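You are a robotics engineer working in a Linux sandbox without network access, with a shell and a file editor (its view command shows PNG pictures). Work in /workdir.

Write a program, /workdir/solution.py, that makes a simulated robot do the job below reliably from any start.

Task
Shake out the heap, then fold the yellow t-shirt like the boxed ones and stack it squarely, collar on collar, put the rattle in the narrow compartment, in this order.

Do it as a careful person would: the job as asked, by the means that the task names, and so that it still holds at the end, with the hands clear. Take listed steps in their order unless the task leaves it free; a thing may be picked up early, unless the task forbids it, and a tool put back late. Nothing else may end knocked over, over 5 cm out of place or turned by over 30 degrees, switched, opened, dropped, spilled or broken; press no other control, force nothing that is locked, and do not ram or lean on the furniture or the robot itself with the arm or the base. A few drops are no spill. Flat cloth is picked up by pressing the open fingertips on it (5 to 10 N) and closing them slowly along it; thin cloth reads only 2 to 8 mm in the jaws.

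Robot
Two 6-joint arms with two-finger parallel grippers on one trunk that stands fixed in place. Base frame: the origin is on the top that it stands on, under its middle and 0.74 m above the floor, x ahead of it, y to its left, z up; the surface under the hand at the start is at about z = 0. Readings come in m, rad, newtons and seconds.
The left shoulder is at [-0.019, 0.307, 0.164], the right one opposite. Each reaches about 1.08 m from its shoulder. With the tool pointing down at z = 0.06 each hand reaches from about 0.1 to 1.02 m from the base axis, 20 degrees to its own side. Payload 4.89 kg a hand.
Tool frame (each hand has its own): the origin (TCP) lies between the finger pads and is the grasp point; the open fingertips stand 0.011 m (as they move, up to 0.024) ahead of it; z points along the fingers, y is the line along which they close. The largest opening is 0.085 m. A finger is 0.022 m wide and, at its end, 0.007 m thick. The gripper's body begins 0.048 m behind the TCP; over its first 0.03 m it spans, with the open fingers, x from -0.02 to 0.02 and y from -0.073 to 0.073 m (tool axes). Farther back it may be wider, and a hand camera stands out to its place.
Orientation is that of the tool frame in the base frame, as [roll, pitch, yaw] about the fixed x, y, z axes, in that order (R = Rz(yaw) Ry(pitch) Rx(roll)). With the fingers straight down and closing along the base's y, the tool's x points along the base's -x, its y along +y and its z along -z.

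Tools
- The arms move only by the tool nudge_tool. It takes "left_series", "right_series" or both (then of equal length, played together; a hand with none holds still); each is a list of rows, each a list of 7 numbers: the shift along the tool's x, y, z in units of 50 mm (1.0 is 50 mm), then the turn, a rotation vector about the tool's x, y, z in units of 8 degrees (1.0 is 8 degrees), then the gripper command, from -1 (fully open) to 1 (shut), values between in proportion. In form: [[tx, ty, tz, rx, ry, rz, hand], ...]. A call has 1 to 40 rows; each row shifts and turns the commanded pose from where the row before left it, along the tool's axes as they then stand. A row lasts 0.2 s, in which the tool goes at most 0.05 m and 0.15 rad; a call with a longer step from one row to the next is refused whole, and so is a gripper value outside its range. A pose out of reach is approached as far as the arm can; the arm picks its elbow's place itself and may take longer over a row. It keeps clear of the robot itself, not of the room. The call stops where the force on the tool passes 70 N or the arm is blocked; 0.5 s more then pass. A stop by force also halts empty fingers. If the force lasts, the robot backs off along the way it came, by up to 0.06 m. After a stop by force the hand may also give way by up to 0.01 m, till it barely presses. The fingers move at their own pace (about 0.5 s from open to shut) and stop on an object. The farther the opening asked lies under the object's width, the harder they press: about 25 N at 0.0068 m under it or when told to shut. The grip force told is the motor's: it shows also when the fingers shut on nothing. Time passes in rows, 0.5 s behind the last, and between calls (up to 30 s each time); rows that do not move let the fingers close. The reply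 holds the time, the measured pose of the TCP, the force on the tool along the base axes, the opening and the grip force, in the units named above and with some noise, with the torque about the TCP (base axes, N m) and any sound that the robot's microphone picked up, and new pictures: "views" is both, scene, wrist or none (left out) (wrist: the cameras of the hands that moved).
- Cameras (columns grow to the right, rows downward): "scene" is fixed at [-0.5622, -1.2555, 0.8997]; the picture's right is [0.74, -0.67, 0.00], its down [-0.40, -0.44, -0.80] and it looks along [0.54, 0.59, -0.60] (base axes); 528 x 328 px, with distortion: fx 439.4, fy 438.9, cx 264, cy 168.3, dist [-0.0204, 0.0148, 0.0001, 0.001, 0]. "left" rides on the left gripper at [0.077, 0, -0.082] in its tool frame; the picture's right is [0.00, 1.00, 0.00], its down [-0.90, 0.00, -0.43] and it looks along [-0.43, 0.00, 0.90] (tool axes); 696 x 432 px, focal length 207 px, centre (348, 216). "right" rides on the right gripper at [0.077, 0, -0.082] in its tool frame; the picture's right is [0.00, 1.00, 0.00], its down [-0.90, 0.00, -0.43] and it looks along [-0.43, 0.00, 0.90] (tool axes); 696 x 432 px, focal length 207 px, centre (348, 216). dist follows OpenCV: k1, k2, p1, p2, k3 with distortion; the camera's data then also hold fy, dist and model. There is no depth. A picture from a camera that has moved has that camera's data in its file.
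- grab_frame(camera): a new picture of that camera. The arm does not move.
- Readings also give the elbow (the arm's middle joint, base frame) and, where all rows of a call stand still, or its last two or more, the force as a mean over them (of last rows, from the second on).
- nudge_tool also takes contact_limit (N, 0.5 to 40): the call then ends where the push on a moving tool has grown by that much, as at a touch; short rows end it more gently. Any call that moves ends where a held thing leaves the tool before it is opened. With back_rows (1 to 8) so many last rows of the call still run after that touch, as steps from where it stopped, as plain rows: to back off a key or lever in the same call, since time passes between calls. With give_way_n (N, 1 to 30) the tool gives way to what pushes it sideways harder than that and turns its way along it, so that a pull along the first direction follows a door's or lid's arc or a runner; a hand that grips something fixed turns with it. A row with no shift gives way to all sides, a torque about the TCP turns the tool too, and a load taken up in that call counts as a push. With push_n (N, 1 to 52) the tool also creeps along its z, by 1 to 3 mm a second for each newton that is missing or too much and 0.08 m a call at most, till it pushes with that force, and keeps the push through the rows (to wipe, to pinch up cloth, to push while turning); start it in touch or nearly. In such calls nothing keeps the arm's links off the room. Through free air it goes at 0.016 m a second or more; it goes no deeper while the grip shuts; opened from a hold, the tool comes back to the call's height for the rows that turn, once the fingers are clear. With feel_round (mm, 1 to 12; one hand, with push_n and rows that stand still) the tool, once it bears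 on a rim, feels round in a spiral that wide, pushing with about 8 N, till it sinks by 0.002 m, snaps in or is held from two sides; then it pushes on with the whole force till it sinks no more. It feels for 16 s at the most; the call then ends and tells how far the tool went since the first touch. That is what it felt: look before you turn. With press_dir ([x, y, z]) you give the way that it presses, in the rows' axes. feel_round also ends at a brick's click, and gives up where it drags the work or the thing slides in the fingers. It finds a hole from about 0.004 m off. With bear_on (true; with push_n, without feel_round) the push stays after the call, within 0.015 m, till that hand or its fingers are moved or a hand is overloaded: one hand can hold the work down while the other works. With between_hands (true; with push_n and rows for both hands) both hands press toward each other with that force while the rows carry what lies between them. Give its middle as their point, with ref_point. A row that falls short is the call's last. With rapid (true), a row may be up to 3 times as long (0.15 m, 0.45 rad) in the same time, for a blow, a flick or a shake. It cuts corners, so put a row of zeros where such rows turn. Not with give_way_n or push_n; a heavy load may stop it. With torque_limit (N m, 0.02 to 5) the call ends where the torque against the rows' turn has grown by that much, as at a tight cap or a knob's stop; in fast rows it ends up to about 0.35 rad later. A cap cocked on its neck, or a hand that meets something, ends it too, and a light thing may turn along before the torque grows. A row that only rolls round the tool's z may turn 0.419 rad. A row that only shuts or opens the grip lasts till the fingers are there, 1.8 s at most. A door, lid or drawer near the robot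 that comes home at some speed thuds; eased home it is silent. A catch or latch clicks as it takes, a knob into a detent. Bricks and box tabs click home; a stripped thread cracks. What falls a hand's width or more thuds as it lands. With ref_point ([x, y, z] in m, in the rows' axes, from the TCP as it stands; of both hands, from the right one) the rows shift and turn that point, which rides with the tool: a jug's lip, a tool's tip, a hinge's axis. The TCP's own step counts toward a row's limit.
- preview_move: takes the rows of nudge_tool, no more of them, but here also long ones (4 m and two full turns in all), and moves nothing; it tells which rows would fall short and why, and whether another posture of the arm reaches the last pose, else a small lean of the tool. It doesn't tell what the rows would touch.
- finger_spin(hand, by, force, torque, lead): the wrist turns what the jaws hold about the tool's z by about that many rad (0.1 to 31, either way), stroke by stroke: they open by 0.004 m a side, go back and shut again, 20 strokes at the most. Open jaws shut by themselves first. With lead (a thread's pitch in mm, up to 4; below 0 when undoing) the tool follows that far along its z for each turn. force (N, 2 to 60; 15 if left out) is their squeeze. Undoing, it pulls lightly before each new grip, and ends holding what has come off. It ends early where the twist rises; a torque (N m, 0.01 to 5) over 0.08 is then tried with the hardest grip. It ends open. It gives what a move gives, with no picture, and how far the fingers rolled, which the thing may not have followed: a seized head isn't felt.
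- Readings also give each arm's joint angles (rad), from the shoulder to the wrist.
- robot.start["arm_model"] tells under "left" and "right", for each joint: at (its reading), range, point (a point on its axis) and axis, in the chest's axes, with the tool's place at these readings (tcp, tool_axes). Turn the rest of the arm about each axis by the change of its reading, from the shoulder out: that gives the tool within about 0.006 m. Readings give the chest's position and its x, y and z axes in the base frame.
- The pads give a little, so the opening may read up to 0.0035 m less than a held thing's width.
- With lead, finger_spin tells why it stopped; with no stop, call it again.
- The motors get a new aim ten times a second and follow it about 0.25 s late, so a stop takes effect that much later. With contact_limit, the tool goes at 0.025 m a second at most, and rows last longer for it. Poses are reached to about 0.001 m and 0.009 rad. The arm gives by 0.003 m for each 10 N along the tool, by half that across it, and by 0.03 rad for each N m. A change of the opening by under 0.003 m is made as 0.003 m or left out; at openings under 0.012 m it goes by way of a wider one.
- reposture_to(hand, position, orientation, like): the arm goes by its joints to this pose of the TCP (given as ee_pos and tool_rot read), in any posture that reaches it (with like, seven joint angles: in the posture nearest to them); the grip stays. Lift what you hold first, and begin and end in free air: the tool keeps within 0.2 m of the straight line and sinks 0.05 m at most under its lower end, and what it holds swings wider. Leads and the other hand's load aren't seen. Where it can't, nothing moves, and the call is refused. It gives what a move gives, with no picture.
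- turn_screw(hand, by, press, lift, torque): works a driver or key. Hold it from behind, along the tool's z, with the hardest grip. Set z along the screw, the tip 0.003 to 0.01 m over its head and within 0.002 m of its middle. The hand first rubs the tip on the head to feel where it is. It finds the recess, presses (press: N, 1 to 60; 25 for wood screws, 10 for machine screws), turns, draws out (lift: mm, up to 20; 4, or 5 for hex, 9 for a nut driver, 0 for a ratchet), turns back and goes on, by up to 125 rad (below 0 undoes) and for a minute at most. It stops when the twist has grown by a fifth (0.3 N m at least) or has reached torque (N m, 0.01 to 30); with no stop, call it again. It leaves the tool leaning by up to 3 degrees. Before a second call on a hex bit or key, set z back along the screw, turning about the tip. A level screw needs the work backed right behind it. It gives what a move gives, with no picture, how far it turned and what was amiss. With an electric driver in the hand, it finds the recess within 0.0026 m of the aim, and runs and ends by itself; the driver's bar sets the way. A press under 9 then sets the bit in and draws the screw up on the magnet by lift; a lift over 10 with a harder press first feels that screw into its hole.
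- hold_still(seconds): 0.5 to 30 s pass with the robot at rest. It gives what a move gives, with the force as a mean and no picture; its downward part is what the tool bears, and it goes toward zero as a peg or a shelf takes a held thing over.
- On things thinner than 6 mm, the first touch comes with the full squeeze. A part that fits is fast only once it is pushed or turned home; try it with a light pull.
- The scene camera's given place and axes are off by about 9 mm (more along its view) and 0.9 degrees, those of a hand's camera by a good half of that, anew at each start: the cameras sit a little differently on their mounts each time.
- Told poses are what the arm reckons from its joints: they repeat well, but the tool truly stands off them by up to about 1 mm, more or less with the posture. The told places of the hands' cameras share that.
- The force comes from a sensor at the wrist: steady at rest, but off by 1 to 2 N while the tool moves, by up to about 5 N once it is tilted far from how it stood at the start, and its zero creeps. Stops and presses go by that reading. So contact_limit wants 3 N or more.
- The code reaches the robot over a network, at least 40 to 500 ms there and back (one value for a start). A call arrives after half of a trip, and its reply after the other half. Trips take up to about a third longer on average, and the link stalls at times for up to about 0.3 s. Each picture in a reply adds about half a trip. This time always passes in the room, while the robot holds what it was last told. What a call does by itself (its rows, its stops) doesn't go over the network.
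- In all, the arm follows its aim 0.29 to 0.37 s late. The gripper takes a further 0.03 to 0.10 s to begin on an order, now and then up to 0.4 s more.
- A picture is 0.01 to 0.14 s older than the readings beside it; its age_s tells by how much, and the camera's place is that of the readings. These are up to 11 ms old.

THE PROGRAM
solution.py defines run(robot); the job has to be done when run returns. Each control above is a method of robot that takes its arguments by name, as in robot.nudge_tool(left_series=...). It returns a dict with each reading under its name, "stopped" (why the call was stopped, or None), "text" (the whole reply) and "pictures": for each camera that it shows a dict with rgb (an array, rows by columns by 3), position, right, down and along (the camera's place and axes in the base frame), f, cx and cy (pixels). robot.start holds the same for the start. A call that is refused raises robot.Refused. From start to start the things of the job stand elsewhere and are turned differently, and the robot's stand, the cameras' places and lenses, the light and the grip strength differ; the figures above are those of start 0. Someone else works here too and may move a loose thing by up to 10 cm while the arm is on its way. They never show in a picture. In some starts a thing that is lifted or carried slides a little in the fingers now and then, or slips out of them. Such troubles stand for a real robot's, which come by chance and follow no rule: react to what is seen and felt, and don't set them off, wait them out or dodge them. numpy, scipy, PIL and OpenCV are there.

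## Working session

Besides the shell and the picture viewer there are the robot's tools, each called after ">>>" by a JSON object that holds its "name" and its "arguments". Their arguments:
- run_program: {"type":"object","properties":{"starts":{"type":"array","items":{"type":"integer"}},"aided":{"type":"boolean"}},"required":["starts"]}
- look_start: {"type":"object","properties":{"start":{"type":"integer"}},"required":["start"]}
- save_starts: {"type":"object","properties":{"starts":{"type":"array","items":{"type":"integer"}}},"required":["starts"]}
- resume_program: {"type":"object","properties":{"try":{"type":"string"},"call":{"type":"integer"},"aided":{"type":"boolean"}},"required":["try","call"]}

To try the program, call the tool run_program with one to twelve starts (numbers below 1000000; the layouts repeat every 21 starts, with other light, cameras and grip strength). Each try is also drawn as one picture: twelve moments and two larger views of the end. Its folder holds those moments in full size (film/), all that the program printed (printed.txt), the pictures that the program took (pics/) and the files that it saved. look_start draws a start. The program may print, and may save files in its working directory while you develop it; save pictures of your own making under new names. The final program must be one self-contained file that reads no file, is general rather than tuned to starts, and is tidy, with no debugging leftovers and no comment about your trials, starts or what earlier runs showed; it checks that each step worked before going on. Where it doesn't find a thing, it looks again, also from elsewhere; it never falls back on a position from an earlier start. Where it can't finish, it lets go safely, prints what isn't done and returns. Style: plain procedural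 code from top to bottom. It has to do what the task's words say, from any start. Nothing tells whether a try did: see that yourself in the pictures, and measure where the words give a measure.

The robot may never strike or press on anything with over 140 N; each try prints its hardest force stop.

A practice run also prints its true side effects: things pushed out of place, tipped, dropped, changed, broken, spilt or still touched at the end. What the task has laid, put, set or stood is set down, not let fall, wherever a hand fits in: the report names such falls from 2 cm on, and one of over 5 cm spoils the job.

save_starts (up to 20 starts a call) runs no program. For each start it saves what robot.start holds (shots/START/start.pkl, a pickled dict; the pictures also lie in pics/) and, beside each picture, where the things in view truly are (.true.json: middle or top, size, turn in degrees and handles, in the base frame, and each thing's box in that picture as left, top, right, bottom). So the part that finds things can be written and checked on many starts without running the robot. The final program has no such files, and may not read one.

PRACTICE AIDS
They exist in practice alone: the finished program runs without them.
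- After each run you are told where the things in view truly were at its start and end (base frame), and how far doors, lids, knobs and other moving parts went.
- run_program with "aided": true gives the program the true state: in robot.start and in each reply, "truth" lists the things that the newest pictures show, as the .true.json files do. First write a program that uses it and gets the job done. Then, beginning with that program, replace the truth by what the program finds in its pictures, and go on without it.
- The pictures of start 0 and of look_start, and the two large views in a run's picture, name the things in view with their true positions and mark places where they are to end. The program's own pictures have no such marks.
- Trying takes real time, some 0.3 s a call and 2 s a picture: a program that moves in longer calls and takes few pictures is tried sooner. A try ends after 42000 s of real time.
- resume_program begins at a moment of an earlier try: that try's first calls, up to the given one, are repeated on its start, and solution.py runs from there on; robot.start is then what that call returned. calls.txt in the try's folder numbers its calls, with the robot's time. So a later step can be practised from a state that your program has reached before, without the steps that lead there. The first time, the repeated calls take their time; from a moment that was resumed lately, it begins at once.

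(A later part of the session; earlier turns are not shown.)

```bash
cd /workdir; python3 -c "
from PIL import Image, ImageDraw
W=Image.new('RGB',(696*2,432*3))
for i,s in enumerate([1,3,6,9,15,17]):
    im=Image.open(f'shots/{s}/pics/000_right.png').convert('RGB'); ImageDraw.Draw(im).text((5,5),str(s),fill=(255,0,255))
    W.paste(im,((i%2)*696,(i//2)*432))
W.save(f'v/r.png')
im=Image.open('shots/16/pics/000_scene.png').crop((130,120,380,328)).resize((1250,1040),Image.LANCZOS); im.save('v/a.png')
"; cat shots/2/pics/000_scene.true.json; echo; cat shots/3/pics/000_right.true.json
```

```text
{"time_s": 0.0, "things": [{"name": "yellow t-shirt", "centre": [0.553, -0.654, 0.028], "corners": [[0.462, -0.575, 0.013], [0.537, -0.765, 0.011], [0.67, -0.703, 0.007], [0.558, -0.554, 0.038]], "top_z": 0.073, "own_corners": [[0.49, -0.635, 0.002], [0.519, -0.723, 0.002], [0.549, -0.75, 0.001], [0.51, -0.571, 0.001]], "lies_open": 0.2, "neck": [0.653, -0.674, 0.002], "box": [272, 264, 323, 337]}, {"name": "rattle", "centre": [0.047, 0.137, 0.016], "size": [0.102, 0.031, 0.031], "yaw": -155.0, "tilt": 0, "foot_top_z": [0.0, 0.031], "box": [315, 110, 334, 120]}, {"name": "narrow compartment", "top": [0.067, -0.681, 0.004], "size": [0.26, 0.076], "yaw": -91.0}, {"name": "folded red t-shirt", "centre": [0.24, -0.688, 0.035], "size": [0.189, 0.229, 0.021], "yaw": -91.0, "tilt": 0, "foot_top_z": [0.025, 0.046], "box": [200, 212, 265, 277]}, {"name": "folded green t-shirt", "centre": [0.247, -0.688, 0.014], "size": [0.189, 0.229, 0.021], "yaw": -92.0, "tilt": 0, "foot_top_z": [0.002, 0.026], "box": [230, 216, 266, 279]}, {"name": "keepsake box", "centre": [0.205, -0.685, 0.015], "size": [0.266, 0.356, 0.03], "yaw": -91.0, "tilt": 0, "foot_top_z": [0.0, 0.03], "box": [175, 188, 283, 298]}]}
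{"time_s": 0.0, "things": [{"name": "yellow t-shirt", "centre": [0.579, -0.75, 0.028], "corners": [[0.466, -0.709, 0.013], [0.603, -0.86, 0.011], [0.705, -0.755, 0.007], [0.548, -0.656, 0.038]], "top_z": 0.073, "own_corners": [[0.513, -0.755, 0.002], [0.571, -0.827, 0.002], [0.608, -0.842, 0.001], [0.509, -0.688, 0.001]], "lies_open": 0.21, "neck": [0.679, -0.735, 0.002], "box": [209, 194, 304, 278]}, {"name": "rattle", "centre": [0.102, 0.063, 0.016], "size": [0.102, 0.031, 0.031], "yaw": -127.0, "tilt": 0, "foot_top_z": [0.0, 0.031]}, {"name": "narrow compartment", "top": [0.071, -0.673, 0.004], "size": [0.26, 0.076], "yaw": -109.0}, {"name": "folded red t-shirt", "centre": [0.233, -0.732, 0.035], "size": [0.189, 0.229, 0.021], "yaw": -109.0, "tilt": 0, "foot_top_z": [0.025, 0.046], "box": [159, 0, 296, 137]}, {"name": "folded green t-shirt", "centre": [0.239, -0.732, 0.014], "size": [0.189, 0.229, 0.021], "yaw": -110.0, "tilt": 0, "foot_top_z": [0.002, 0.026], "box": [201, 0, 303, 139]}, {"name": "keepsake box", "centre": [0.201, -0.718, 0.015], "size": [0.266, 0.356, 0.03], "yaw": -109.0, "tilt": 0, "foot_top_z": [0.0, 0.03], "box": [135, 0, 340, 170]}]}
```

View /workdir/v/r.png

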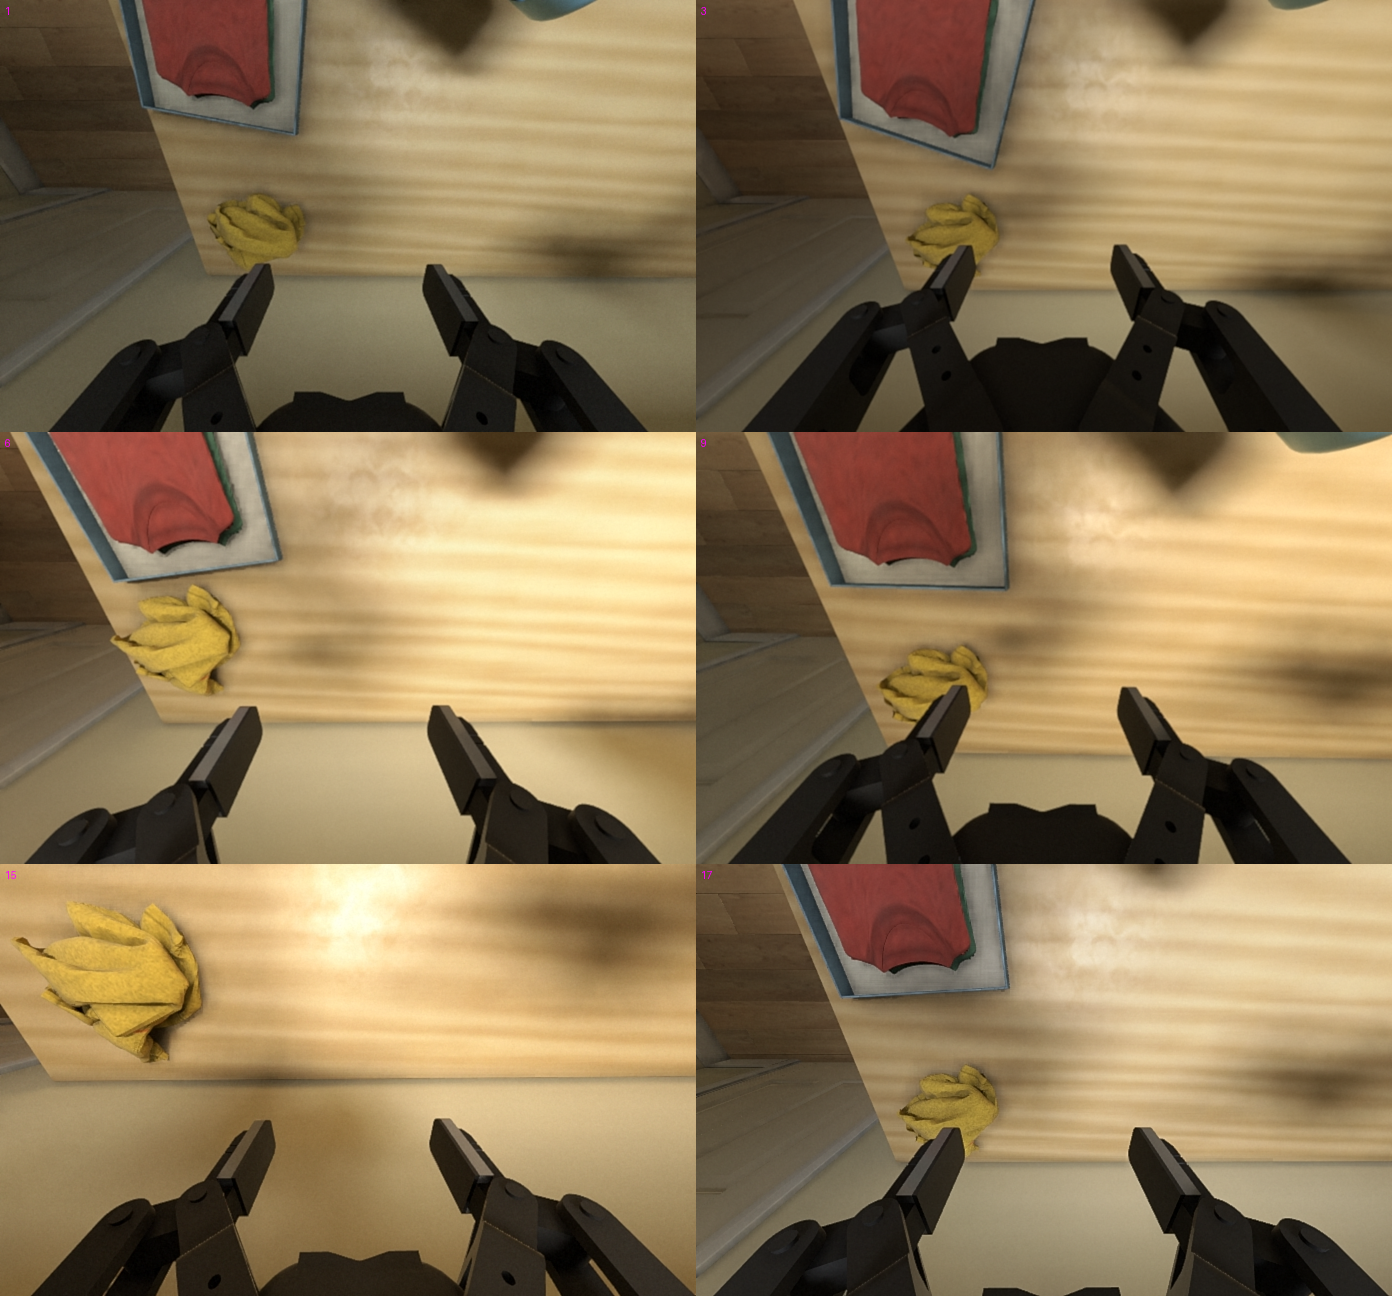

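View /workdir/v/a.png

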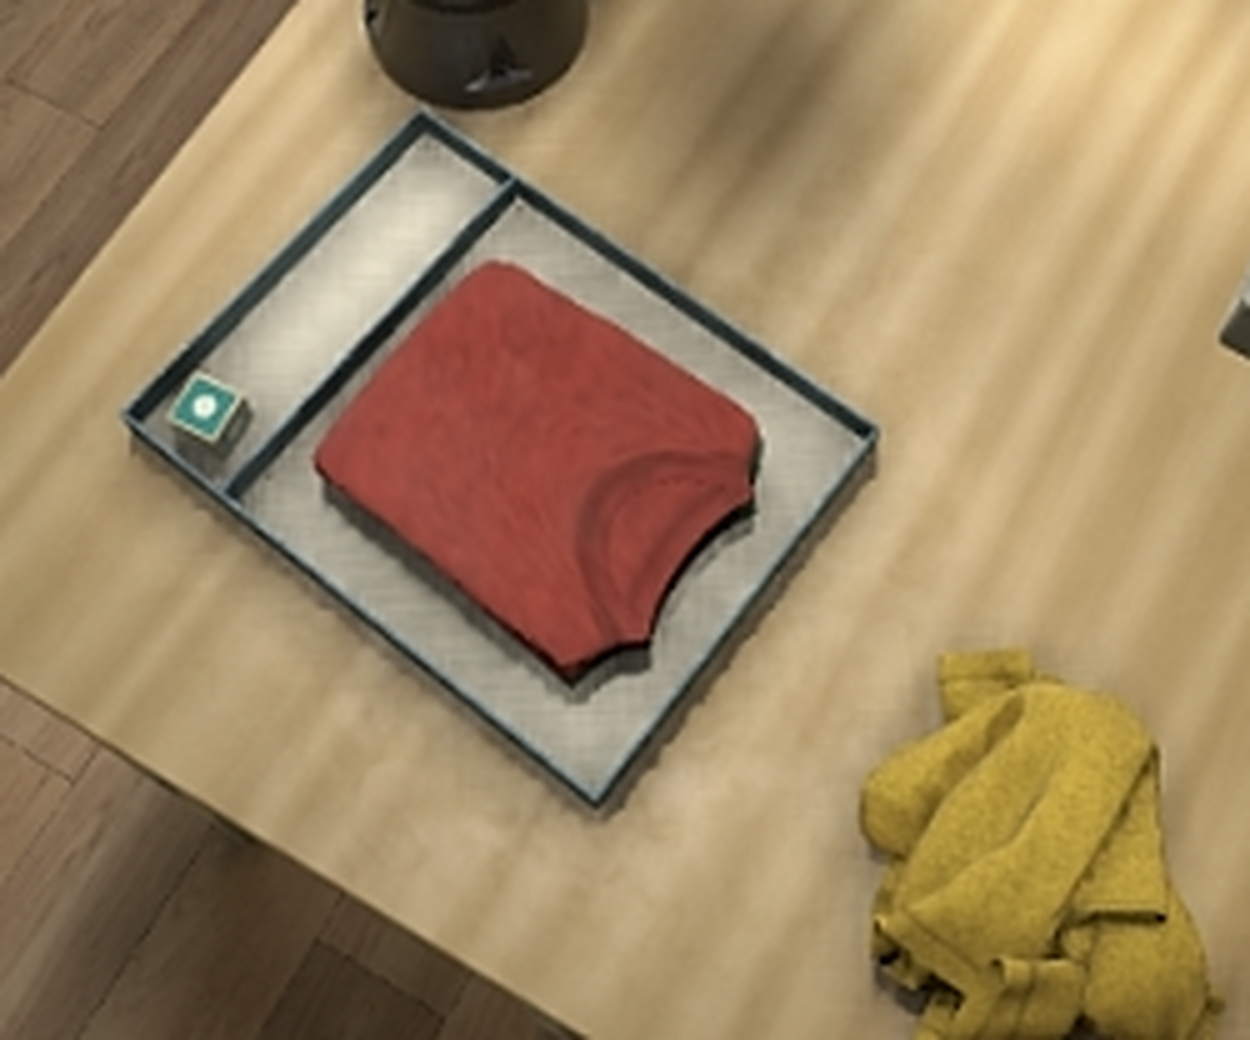

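```bash
mkdir -p /workdir/dev; cd /workdir; cat > dev/lib0.py <<'EOF'
import time, pickle
import numpy as np, cv2
from scipy.spatial.transform import Rotation as Rot

HANDS = ("left", "right")
S = {}

def down(yaw=0.0, tilt=0.0, roll=0.0):
    """Tool axes: fingers down, camera on the -x side; turned by yaw, fingers leaned to +x by tilt (degrees)."""
    return (Rot.from_euler("z", yaw, degrees=True) * Rot.from_euler("y", -tilt, degrees=True) * Rot.from_euler("x", roll, degrees=True)).as_matrix() @ np.diag([-1.0, 1.0, -1.0])

def note(r):
    S["last"] = r
    for h in HANDS:
        if h + "_ee_pos" in r:
            S[h + "_p"] = np.array(r[h + "_ee_pos"], float)
            S[h + "_R"] = Rot.from_euler("xyz", r[h + "_tool_rot"]).as_matrix()
    return r

def begin(robot):
    S["robot"] = robot
    note(robot.start)
    S["n"] = 0
    for h in HANDS:
        w = robot.start[h + "_width"]
        S[h + "_g"] = 1.0 if w < 0.012 else float(np.clip(1 - 2 * w / 0.085, -1, 1))

def rows_for(h, poses):
    p, R = S[h + "_p"], S[h + "_R"]
    rows = []
    for q, Q, g in poses:
        rows.append([*(R.T @ (q - p) / 0.05), *(Rot.from_matrix(R.T @ Q).as_rotvec() / np.radians(8)), g])
        p, R = q, Q
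    return [[float(v) for v in r] for r in rows]

def plan(paths, step, turn=0.14):
    n = len(next(iter(paths.values())))
    cur = {h: (S[h + "_p"], S[h + "_R"], S[h + "_g"]) for h in paths}
    out = {h: [] for h in paths}
    for i in range(n):
        nxt, k = {}, 1
        for h in paths:
            w = tuple(paths[h][i]) + (None,) * 3
            p, R, g = cur[h]
            nxt[h] = (p if w[0] is None else np.array(w[0], float), R if w[1] is None else w[1], g if w[2] is None else w[2])
            k = max(k, int(np.ceil(np.linalg.norm(nxt[h][0] - p) / step - 1e-6)), int(np.ceil(Rot.from_matrix(R.T @ nxt[h][1]).magnitude() / turn - 1e-6)))
        for h in paths:
            p, R, g = cur[h]; q, Q, g2 = nxt[h]
            v = Rot.from_matrix(R.T @ Q).as_rotvec()
            for j in range(1, k + 1):
                t = j / k
                out[h].append((p + (q - p) * t, R @ Rot.from_rotvec(v * t).as_matrix(), g + (g2 - g) * t))
        cur = nxt
    return out

def move(step=0.048, turn=0.14, views="none", left=None, right=None, **kw):
    paths = {h: v for h, v in (("left", left), ("right", right)) if v is not None}
    poses = plan(paths, step, turn)
    n = len(next(iter(poses.values())))
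    for a in range(0, n, 40):
        args = {h + "_series": rows_for(h, poses[h][a:a + 40]) for h in poses}
        t0 = time.time()
        r = note(S["robot"].nudge_tool(views=views if a + 40 >= n else "none", **args, **kw))
        for h in poses:
            S[h + "_g"] = poses[h][a:a + 40][-1][2]
        print("move", len(next(iter(args.values()))), "rows t=%.1f real %.1f" % (r["t"], time.time() - t0), "stopped:", r["stopped"],
              *["%s p=%s err=%.4f w=%.4f F=%s" % (h[0], np.round(S[h + "_p"], 3), np.linalg.norm(S[h + "_p"] - poses[h][a:a + 40][-1][0]), r[h + "_width"], r[h + "_force"]) for h in poses], flush=True)
        if r["stopped"]:
            print(r["text"])
            break
    return r

def shot(cam, name=None):
    t0 = time.time()
    r = S["robot"].grab_frame(camera=cam)
    p = r["pictures"][cam]
    S["n"] += 1
    pickle.dump({"pic": p, "truth": r.get("truth"), "state": {k: v for k, v in S.items() if k not in ("robot", "last")}}, open("p%03d_%s.pkl" % (S["n"], name or cam), "wb"))
    print("shot", S["n"], cam, name, "real %.1f" % (time.time() - t0), flush=True)
    if r.get("truth"):
        S["truth"] = r["truth"]
    return p
EOF
cat > dev/e1.py <<'EOF'
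def run(robot):
    begin(robot)
    print(robot.start.get("truth"))
    print([m for m in dir(robot) if not m.startswith("_")])
    r = move(left=[((0.40, 0.15, 0.40), down(0, 0))], right=[((0.50, -0.66, 0.20), down(0, -10))])
    print(r["text"]); print(r.keys())
    shot("right"); shot("left")
    move(left=[((0.35, 0.15, 0.30), down(0, 50))], right=[((0.55, -0.66, 0.12), down(0, -20))])
    shot("right"); shot("left")
    move(left=[((0.30, 0.1, 0.25), down(0, -45))], right=[((0.30, -0.76, 0.22), down(0, -25))])
    shot("right"); shot("left"); shot("scene")
    move(left=[((0.30, 0.1, 0.25), down(0, -80))], right=[((0.30, -0.76, 0.35), down(0, -25))])
    shot("right"); shot("left")
EOF
cat dev/lib0.py dev/e1.py > solution.py
```

```text
(no output)
```

>>> {"name": "run_program", "arguments": {"starts": [0], "aided": true}}

```text
start 0: the program ran to its end; ended at 14 s after 13 calls; force stops 0; side effects: none; picture: runs/003_start0/film.png
truly, at the start (base frame, m): yellow t-shirt middle [0.573, -0.659, 0.028], its own corners (two of the hem, then the upper outer ends) [[0.508, -0.649, 0.002], [0.547, -0.732, 0.002], [0.581, -0.755, 0.001], [0.519, -0.583, 0.001]], the middle of its top edge [0.674, -0.667, 0.002], 20% lying open; rattle middle [0.109, -0.004, 0.016], turned -118.0 degrees; narrow compartment top [0.045, -0.776, 0.004], turned -90.0 degrees
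truly, at the end (base frame, m): yellow t-shirt middle [0.573, -0.659, 0.028], its own corners (two of the hem, then the upper outer ends) [[0.508, -0.649, 0.002], [0.547, -0.732, 0.002], [0.581, -0.755, 0.001], [0.519, -0.583, 0.001]], the middle of its top edge [0.674, -0.667, 0.002], 20% lying open; rattle middle [0.109, -0.004, 0.016], turned -118.0 degrees; narrow compartment top [0.045, -0.776, 0.004], turned -90.0 degrees; folded red t-shirt middle [0.218, -0.779, 0.035], turned -90.0 degrees; folded green t-shirt middle [0.225, -0.778, 0.014], turned -91.0 degrees; keepsake box middle [0.182, -0.777, 0.015], turned -90.0 degrees; toy cube middle [0.044, -0.876, 0.021], turned -78.0 degrees
truly, parts that move: light switch rocker turns from -7 (shut) to 7 (open) degrees: 7 at the start, 7 to 7 on the way, 7 at the end
n': 0.2, 'neck': [0.674, -0.667, 0.002]}, {'name': 'rattle', 'centre': [0.109, -0.004, 0.016], 'size': [0.102, 0.031, 0.031], 'yaw': -118.0, 'tilt': 0, 'foot_top_z': [0.0, 0.031]}, {'name': 'narrow compartment', 'top': [0.045, -0.776, 0.004], 'size': [0.26, 0.076], 'yaw': -90.0}]
['Refused', 'start']
move 5 rows t=2.0 real 4.2 stopped: None l p=[0.399 0.15  0.4  ] err=0.0010 w=0.0852 F=[0.6, 0.0, 0.5] r p=[ 0.5   -0.66   0.199] err=0.0007 w=0.0852 F=[-0.9, 0.9, 0.7]
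t: 2.0
left_ee_pos: [0.3991, 0.1498, 0.3997]
left_tool_rot: [-3.14, 0.0, -3.14]
left_force: [0.6, 0.0, 0.5]
left_ft_torque: [0.0, 0.08, 0.0]
left_width: 0.0852
left_finger_force: 0.0
left_joint angles: [0.358, -0.178, 0.0, 1.597, 1.419, 1.569, 0.358]
left_elbow: [-0.013, 0.4401, 0.5821]
right_ee_pos: [0.4998, -0.6603, 0.1994]
right_tool_rot: [-3.141, -0.174, 3.14]
right_force: [-0.9, 0.9, 0.7]
right_ft_torque: [-0.12, -0.13, 0.03]
right_width: 0.0852
right_finger_force: 0.0
right_joint angles: [-0.714, 0.127, 0.0, 1.792, 1.789, 1.684, -0.705]
right_elbow: [0.1061, -0.45, 0.586]
left joints allow a turn about the tool's z of: [3.316, -2.618]
right joints allow a turn about the tool's z of: [3.665, -2.269]
chest position: [0.0, 0.0, 0.1641]
chest axes: [[1.0, 0.0001, 0.0], [-0.0001, 1.0, 0.0], [0.0, 0.0, 1.0]]
dict_keys(['stopped', 'text', 't', 'left_ee_pos', 'left_tool_rot', 'left_force', 'left_ft_torque', 'left_width', 'left_finger_force', 'left_joint angles', 'left_elbow', 'right_ee_pos', 'right_tool_rot', 'right_force', 'right_ft_torque', 'right_width', 'right_finger_force', 'right_joint angles', 'right_elbow', "left joints allow a turn about the tool's z of", "right joints allow a turn about the tool's z of", 'chest position', 'chest axes', 'truth', 'pictures'])
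shot 1 right None real 1.6
shot 2 left None real 2.1
move 7 rows t=5.3 real 4.9 stopped: None l p=[0.35 0.15 0.3 ] err=0.0004 w=0.0852 F=[0.7, 1.2, 1.1] r p=[ 0.55 -0.66  0.12] err=0.0006 w=0.0852 F=[-0.6, 0.5, 1.0]
shot 3 right None real 2.0
shot 4 left None real 1.6
move 12 rows t=9.5 real 8.2 stopped: None l p=[0.3   0.099 0.25 ] err=0.0007 w=0.0852 F=[-1.3, 0.2, -0.8] r p=[ 0.3   -0.76   0.218] err=0.0019 w=0.0852 F=[-0.8, 0.6, 0.3]
shot 5 right None real 1.6
shot 6 left None real 2.5
shot 7 scene None real 2.0
move 5 rows t=12.7 real 6.2 stopped: None l p=[0.301 0.1   0.249] err=0.0011 w=0.0852 F=[-2.8, 0.5, -1.6] r p=[ 0.3  -0.76  0.35] err=0.0005 w=0.0852 F=[-1.2, 1.4, 0.3]
shot 8 right None real 1.7
shot 9 left None real 3.1
```

```bash
cd /workdir; ls -R runs/003_start0; cat runs/003_start0/calls.txt | cut -c1-300; cat > dev/sheet.py <<'EOF'
import sys, glob, os
from PIL import Image, ImageDraw
# sheet.py out cols scale files...
out, cols, sc = sys.argv[1], int(sys.argv[2]), float(sys.argv[3])
fs = sys.argv[4:]
ims=[]
for f in fs:
    if f.endswith('.pkl'):
        import pickle
        im=Image.fromarray(pickle.load(open(f,'rb'))['pic']['rgb'])
    else: im=Image.open(f).convert('RGB')
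    im=im.resize((int(im.width*sc),int(im.height*sc)),Image.LANCZOS)
    ImageDraw.Draw(im).text((4,4),'/'.join(f.split('/')[-3:]),fill=(255,0,255)); ims.append(im)
w=max(i.width for i in ims); h=max(i.height for i in ims)
W=Image.new('RGB',(w*cols,h*((len(ims)+cols-1)//cols)))
for i,im in enumerate(ims): W.paste(im,((i%cols)*w,(i//cols)*h))
W.save(out)
EOF
python3 dev/sheet.py v/a.png 2 1 runs/003_start0/p00[1-46-9]*.pkl; python3 dev/sheet.py v/b.png 1 2 runs/003_start0/p005*.pkl
```

```text
runs/003_start0:
calls.txt
film
film.png
p001_right.pkl
p002_left.pkl
p003_right.pkl
p004_left.pkl
p005_right.pkl
p006_left.pkl
p007_scene.pkl
p008_right.pkl
p009_left.pkl
pics
printed.txt
solution.py

runs/003_start0/film:
00_0s.png
01_0s.png
02_5s.png
03_5s.png
04_5s.png
05_5s.png
06_11s.png
07_11s.png
08_11s.png
09_11s.png
10_14s.png
11_14s.png

runs/003_start0/pics:
000_left.json
000_left.png
000_right.json
000_right.png
000_scene.json
000_scene.png
002_right.json
002_right.png
003_left.json
003_left.png
006_right.json
006_right.png
007_left.json
007_left.png
009_right.json
009_right.png
010_left.json
010_left.png
011_scene.json
011_scene.png
013_right.json
013_right.png
014_left.json
014_left.png
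1 2.0 s nudge_tool
2 2.4 s grab_frame
3 2.8 s grab_frame
4 5.3 s nudge_tool
5 5.6 s grab_frame
6 6.0 s grab_frame
7 9.5 s nudge_tool
8 9.8 s grab_frame
9 10.2 s grab_frame
10 10.6 s grab_frame
11 12.7 s nudge_tool
12 12.9 s grab_frame
13 13.4 s grab_frame
```

View /workdir/v/a.png

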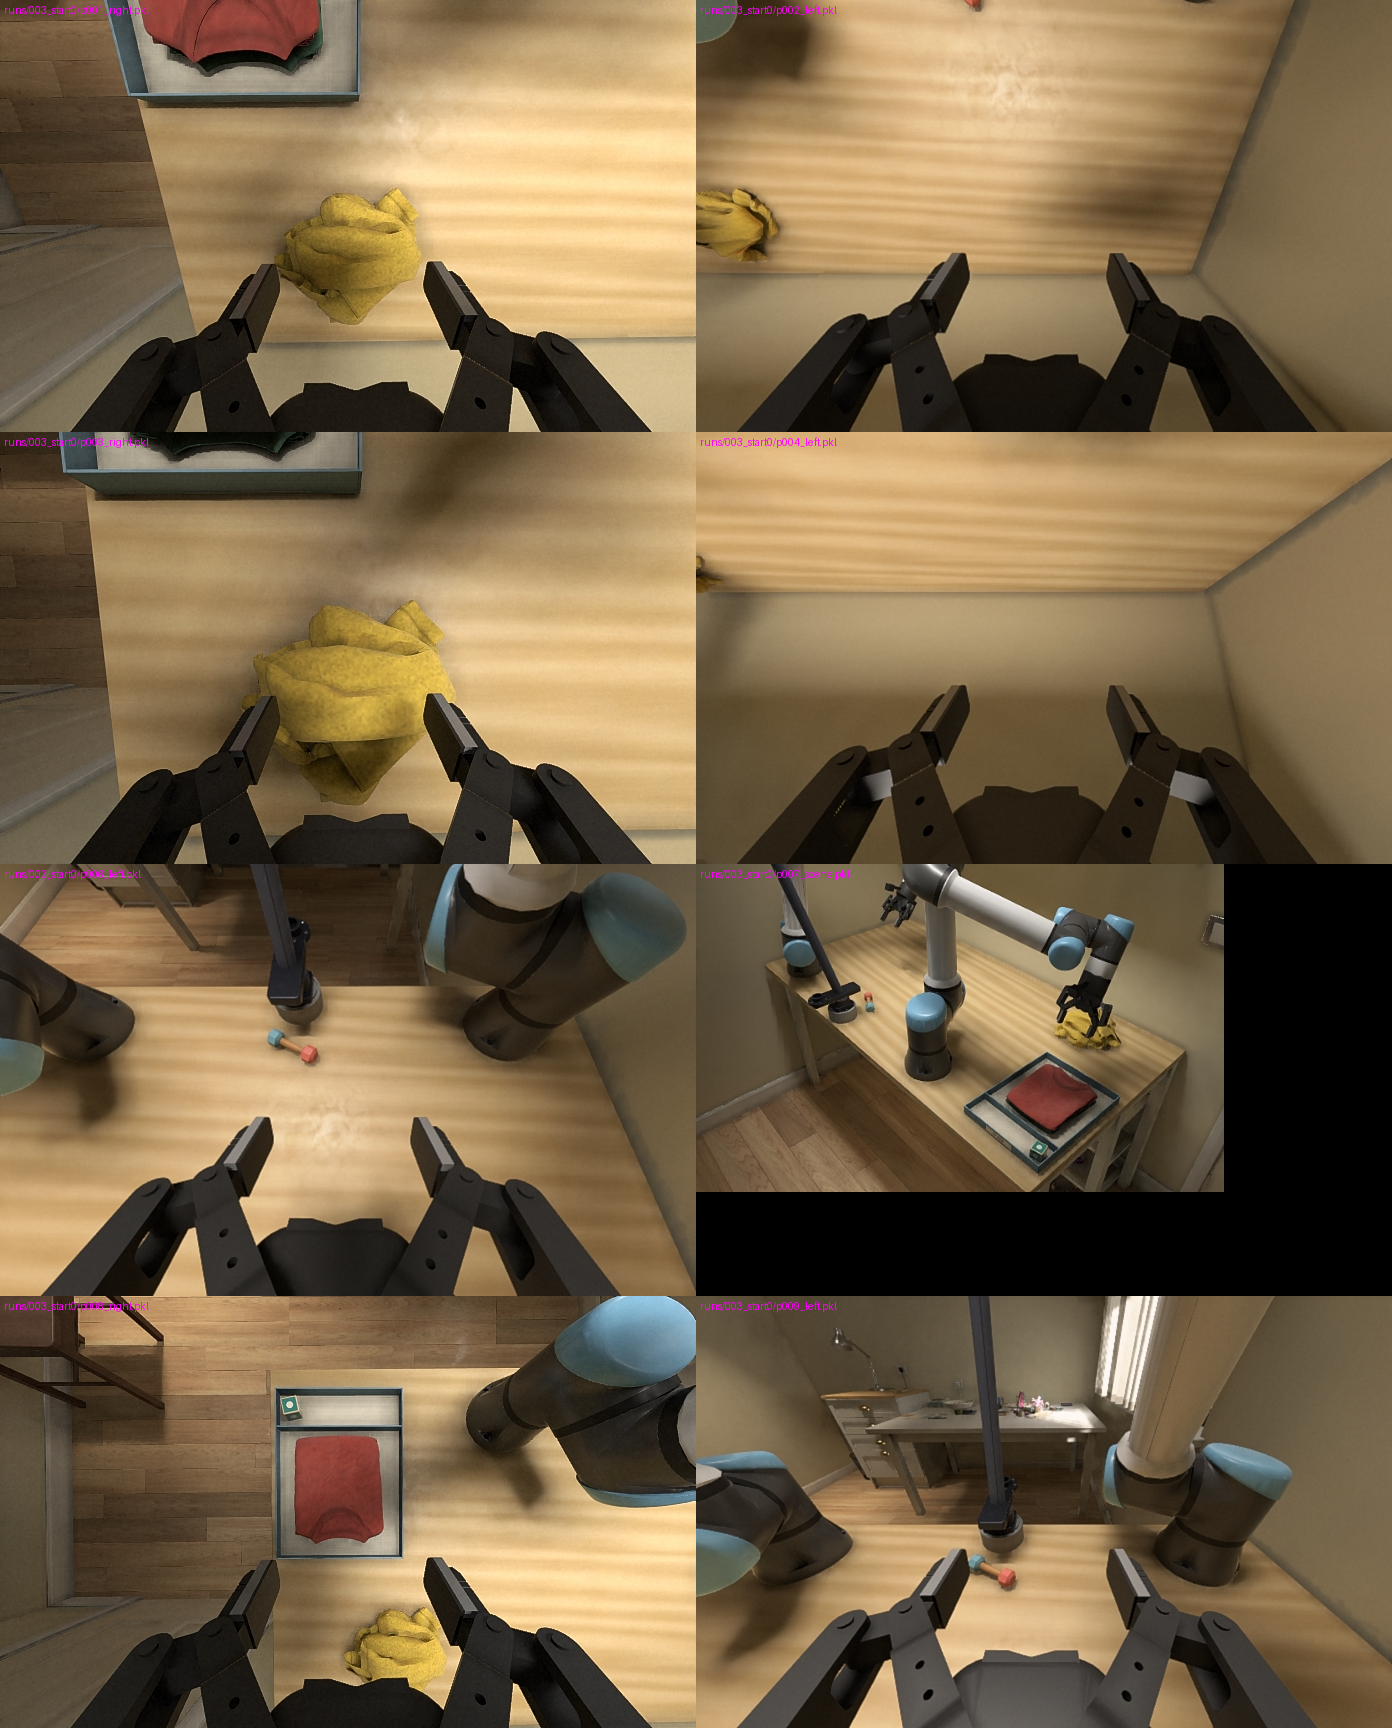

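View /workdir/v/b.png

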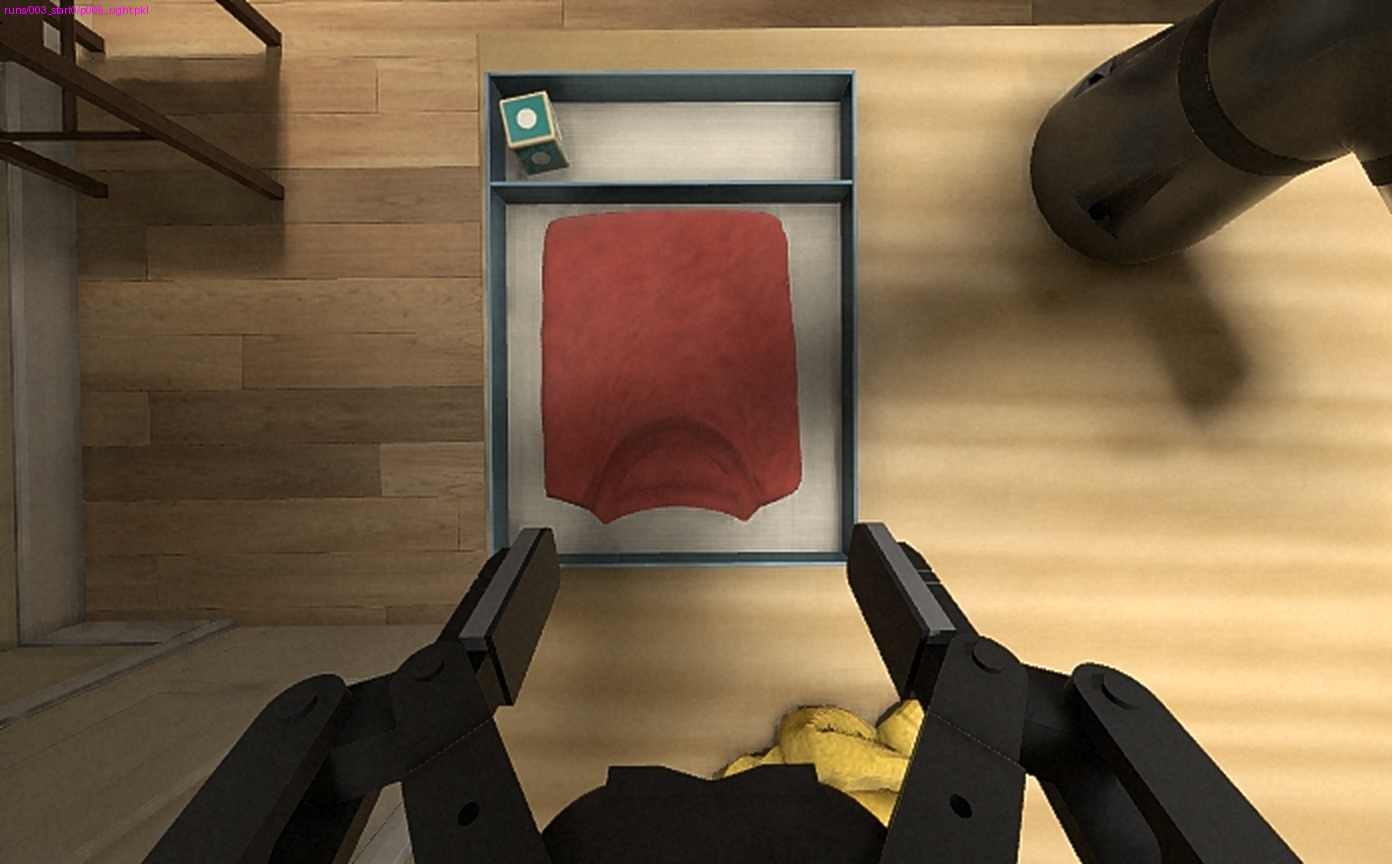

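View /workdir/runs/003_start0/film.png

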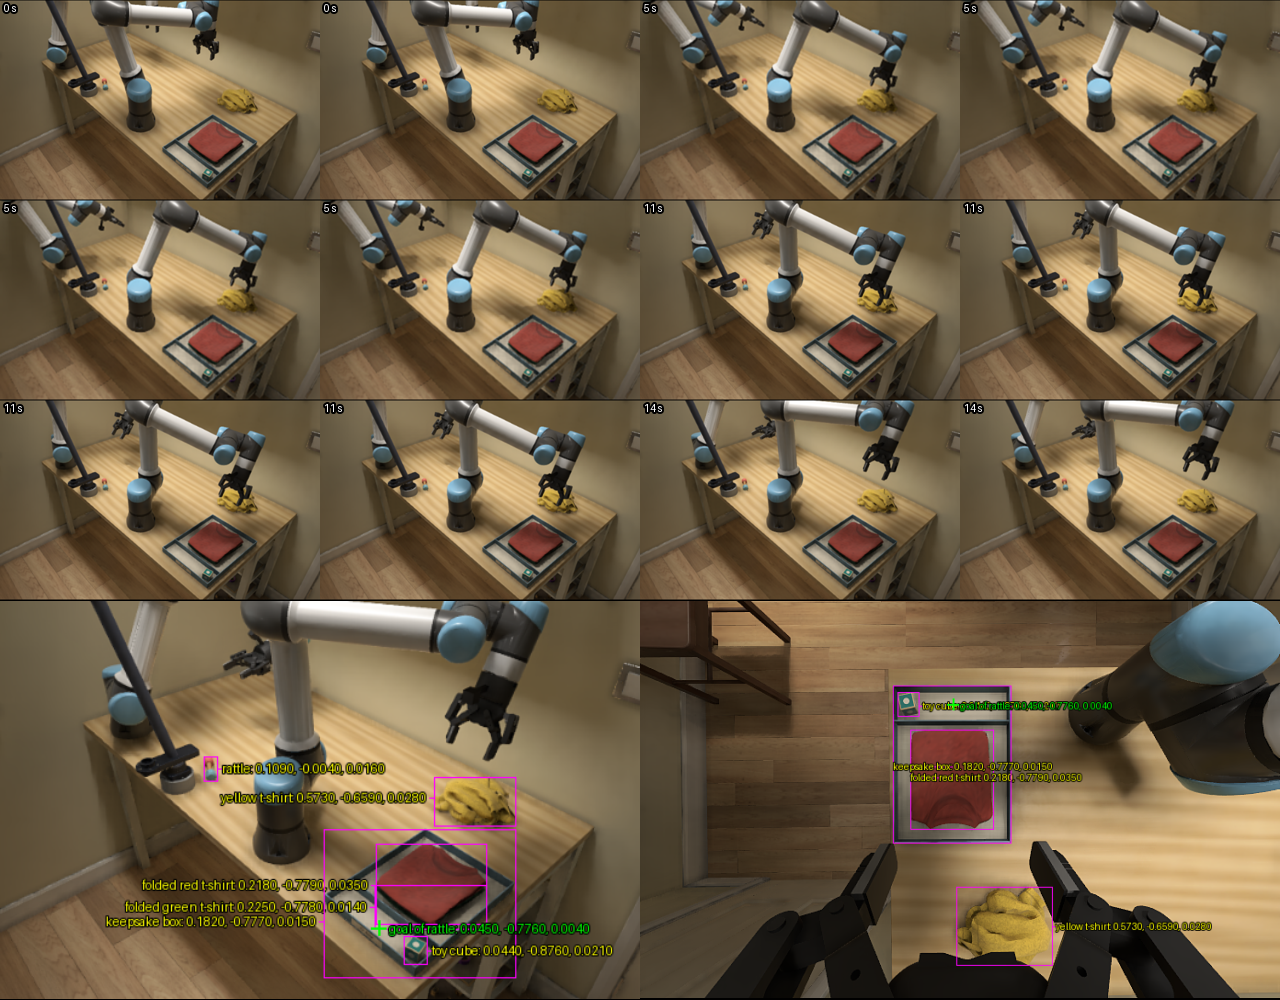

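```bash
cd /workdir; cat > dev/e2.py <<'EOF'
def tr():
    for t in S["last"].get("truth") or S.get("truth") or []:
        if t["name"].startswith("yellow"): print("   TRUTH", {k: v for k, v in t.items() if k not in ("name", "box", "corners")})
def run(robot):
    begin(robot)
    r = move(left=[((0.40, 0.1, 0.35), down(0, 100))], right=[((0.573, -0.659, 0.15), down(0, 0))])
    shot("left")
    r = move(left=[((0.40, 0.0, 0.45), down(-45, 100))], right=[((0.573, -0.659, 0.04), down(0, 0))])
    shot("left")
    move(right=[(None, None, 1.0), (None, None, 1.0)])
    shot("right")
    move(left=[((0.40, 0.25, 0.35), down(-90, 60))], right=[((0.50, -0.6, 0.35), down(0, 0)), ((0.42, -0.25, 0.5), down(0, 0))])
    tr()
    shot("left"); shot("right"); shot("scene"); tr()
    t0=time.time(); r = robot.hold_still(seconds=2); print(time.time()-t0, r["text"])
    shot("left"); tr()
EOF
cat dev/lib0.py dev/e2.py > solution.py
```

```text
(no output)
```

>>> {"name": "run_program", "arguments": {"starts": [0], "aided": true}}

```text
start 0: the program ran to its end; ended at 18 s after 12 calls; force stops 0; side effects: keepsake tee is still touched; picture: runs/004_start0/film.png
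truly, at the start (base frame, m): yellow t-shirt middle [0.573, -0.659, 0.028], its own corners (two of the hem, then the upper outer ends) [[0.508, -0.649, 0.002], [0.547, -0.732, 0.002], [0.581, -0.755, 0.001], [0.519, -0.583, 0.001]], the middle of its top edge [0.674, -0.667, 0.002], 20% lying open; rattle middle [0.109, -0.004, 0.016], turned -118.0 degrees; narrow compartment top [0.045, -0.776, 0.004], turned -90.0 degrees
truly, at the end (base frame, m): yellow t-shirt middle [0.498, -0.6, 0.292], its own corners (two of the hem, then the upper outer ends) [[0.481, -0.617, 0.211], [0.477, -0.641, 0.27], [0.503, -0.674, 0.248], [0.443, -0.593, 0.171]], the middle of its top edge [0.592, -0.623, 0.228], 15% lying open; rattle middle [0.109, -0.004, 0.016], turned -118.0 degrees; narrow compartment top [0.045, -0.776, 0.004], turned -90.0 degrees; light switch rocker middle [0.734, -0.9, 0.403], turned to 7.0 degrees (shut -7.0, open 7.0)
truly, parts that move: light switch rocker turns from -7 (shut) to 7 (open) degrees: 7 at the start, 7 to 7 on the way, 7 at the end
move 13 rows t=3.5 real 5.9 stopped: None l p=[0.399 0.101 0.35 ] err=0.0011 w=0.0852 F=[-0.3, 2.2, 1.2] r p=[ 0.573 -0.66   0.15 ] err=0.0011 w=0.0852 F=[-0.9, 1.1, 0.9]
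shot 1 left None real 1.5
move 6 rows t=6.1 real 18.5 stopped: None l p=[ 0.401 -0.     0.45 ] err=0.0010 w=0.0852 F=[-3.1, 1.7, 0.8] r p=[ 0.573 -0.659  0.04 ] err=0.0006 w=0.0852 F=[-0.5, 1.1, 2.0]
shot 2 left None real 8.3
move 2 rows t=9.5 real 77.6 stopped: None r p=[ 0.574 -0.659  0.043] err=0.0022 w=0.0165 F=[-0.6, 1.0, 5.6]
shot 3 right None real 11.2
move 8 rows t=13.2 real 105.7 stopped: None l p=[0.398 0.25  0.351] err=0.0019 w=0.0852 F=[-3.3, -0.9, -0.1] r p=[ 0.498 -0.599  0.347] err=0.0036 w=0.0156 F=[-0.1, 0.1, -0.2]
   TRUTH {'centre': [0.497, -0.601, 0.292], 'top_z': 0.361, 'own_corners': [[0.481, -0.617, 0.211], [0.477, -0.641, 0.27], [0.503, -0.674, 0.248], [0.443, -0.594, 0.17]], 'lies_open': 0.15, 'neck': [0.591, -0.625, 0.228]}
shot 4 left None real 18.6
shot 5 right None real 22.2
shot 6 scene None real 11.3
   TRUTH {'centre': [0.497, -0.601, 0.292], 'top_z': 0.361, 'own_corners': [[0.481, -0.617, 0.211], [0.477, -0.641, 0.27], [0.503, -0.674, 0.248], [0.443, -0.594, 0.17]], 'lies_open': 0.15, 'neck': [0.591, -0.625, 0.228]}
80.91022944450378 t: 17.2
left_ee_pos: [0.3984, 0.2503, 0.3509]
left_tool_rot: [-3.138, 1.049, 1.576]
left_force: [-3.3, -0.7, -0.4]
left_mean force: [-3.21, -0.81, -0.25]
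left_ft_torque: [0.02, -0.09, 0.44]
left_width: 0.0852
left_finger_force: 0.0
left_joint angles: [-0.522, -0.372, 0.0, 2.0, 0.916, 0.721, -2.424]
left_elbow: [-0.07, 0.337, 0.56]
right_ee_pos: [0.4981, -0.5994, 0.3473]
right_tool_rot: [3.14, 0.002, -3.14]
right_force: [-0.3, 0.0, -0.6]
right_mean force: [-0.28, 0.03, -0.51]
right_ft_torque: [0.01, -0.03, 0.01]
right_width: 0.0156
right_finger_force: 22.9
right_joint angles: [-0.675, -0.091, 0.0, 1.656, 1.566, 1.569, -0.679]
right_elbow: [0.0352, -0.391, 0.5868]
chest position: [0.0, 0.0, 0.1641]
chest axes: [[1.0, 0.0, 0.0], [0.0, 1.0, 0.0], [0.0, 0.0, 1.0]]
shot 7 left None real 10.4
   TRUTH {'centre': [0.497, -0.601, 0.292], 'top_z': 0.361, 'own_corners': [[0.481, -0.617, 0.211], [0.477, -0.641, 0.27], [0.503, -0.674, 0.248], [0.443, -0.594, 0.17]], 'lies_open': 0.15, 'neck': [0.591, -0.625, 0.228]}
```

```bash
cd /workdir; python3 dev/sheet.py v/a.png 2 1 runs/004_start0/p00[1-6]*.pkl; ps aux | head -20
```

```text
USER       PID %CPU %MEM    VSZ   RSS TTY      STAT START   TIME COMMAND
root         1  0.2  0.3  64644 12648 ?        S<Ll 12:53   0:09 /process_api --firecracker-init --addr 0.0.0.0:2024 --max-ws-buffer-size 32768 --block-local-connections --log-vsock-port 5002 --control-vsock-port 5001 --listen-vsock-port 2024 --tcp-readiness-only --auth-required
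root         2  0.0  0.0      0     0 ?        S    12:53   0:00 [kthreadd]
root         3  0.0  0.0      0     0 ?        S    12:53   0:00 [pool_workqueue_release]
root         4  0.0  0.0      0     0 ?        I<   12:53   0:00 [kworker/R-rcu_gp]
root         5  0.0  0.0      0     0 ?        I<   12:53   0:00 [kworker/R-sync_wq]
root         6  0.0  0.0      0     0 ?        I<   12:53   0:00 [kworker/R-kvfree_rcu_reclaim]
root         7  0.0  0.0      0     0 ?        I<   12:53   0:00 [kworker/R-slub_flushwq]
root         8  0.0  0.0      0     0 ?        I<   12:53   0:00 [kworker/R-netns]
root        10  0.0  0.0      0     0 ?        I<   12:53   0:00 [kworker/0:0H-kblockd]
root        13  0.0  0.0      0     0 ?        I<   12:53   0:00 [kworker/R-mm_percpu_wq]
root        14  0.0  0.0      0     0 ?        S    12:53   0:00 [ksoftirqd/0]
root        15  0.0  0.0      0     0 ?        I    12:53   0:00 [rcu_preempt]
root        16  0.0  0.0      0     0 ?        S    12:53   0:00 [rcu_exp_par_gp_kthread_worker/0]
root        17  0.0  0.0      0     0 ?        S    12:53   0:00 [rcu_exp_gp_kthread_worker]
root        18  0.0  0.0      0     0 ?        S    12:53   0:00 [migration/0]
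root        19  0.0  0.0      0     0 ?        I<   12:53   0:00 [kworker/R-vmap_drain]
root        20  0.0  0.0      0     0 ?        I<   12:53   0:00 [kworker/R-vmap_drain_helpers]
root        21  0.0  0.0      0     0 ?        S    12:53   0:00 [cpuhp/0]
root        22  0.0  0.0      0     0 ?        S    12:53   0:00 [cpuhp/1]
```

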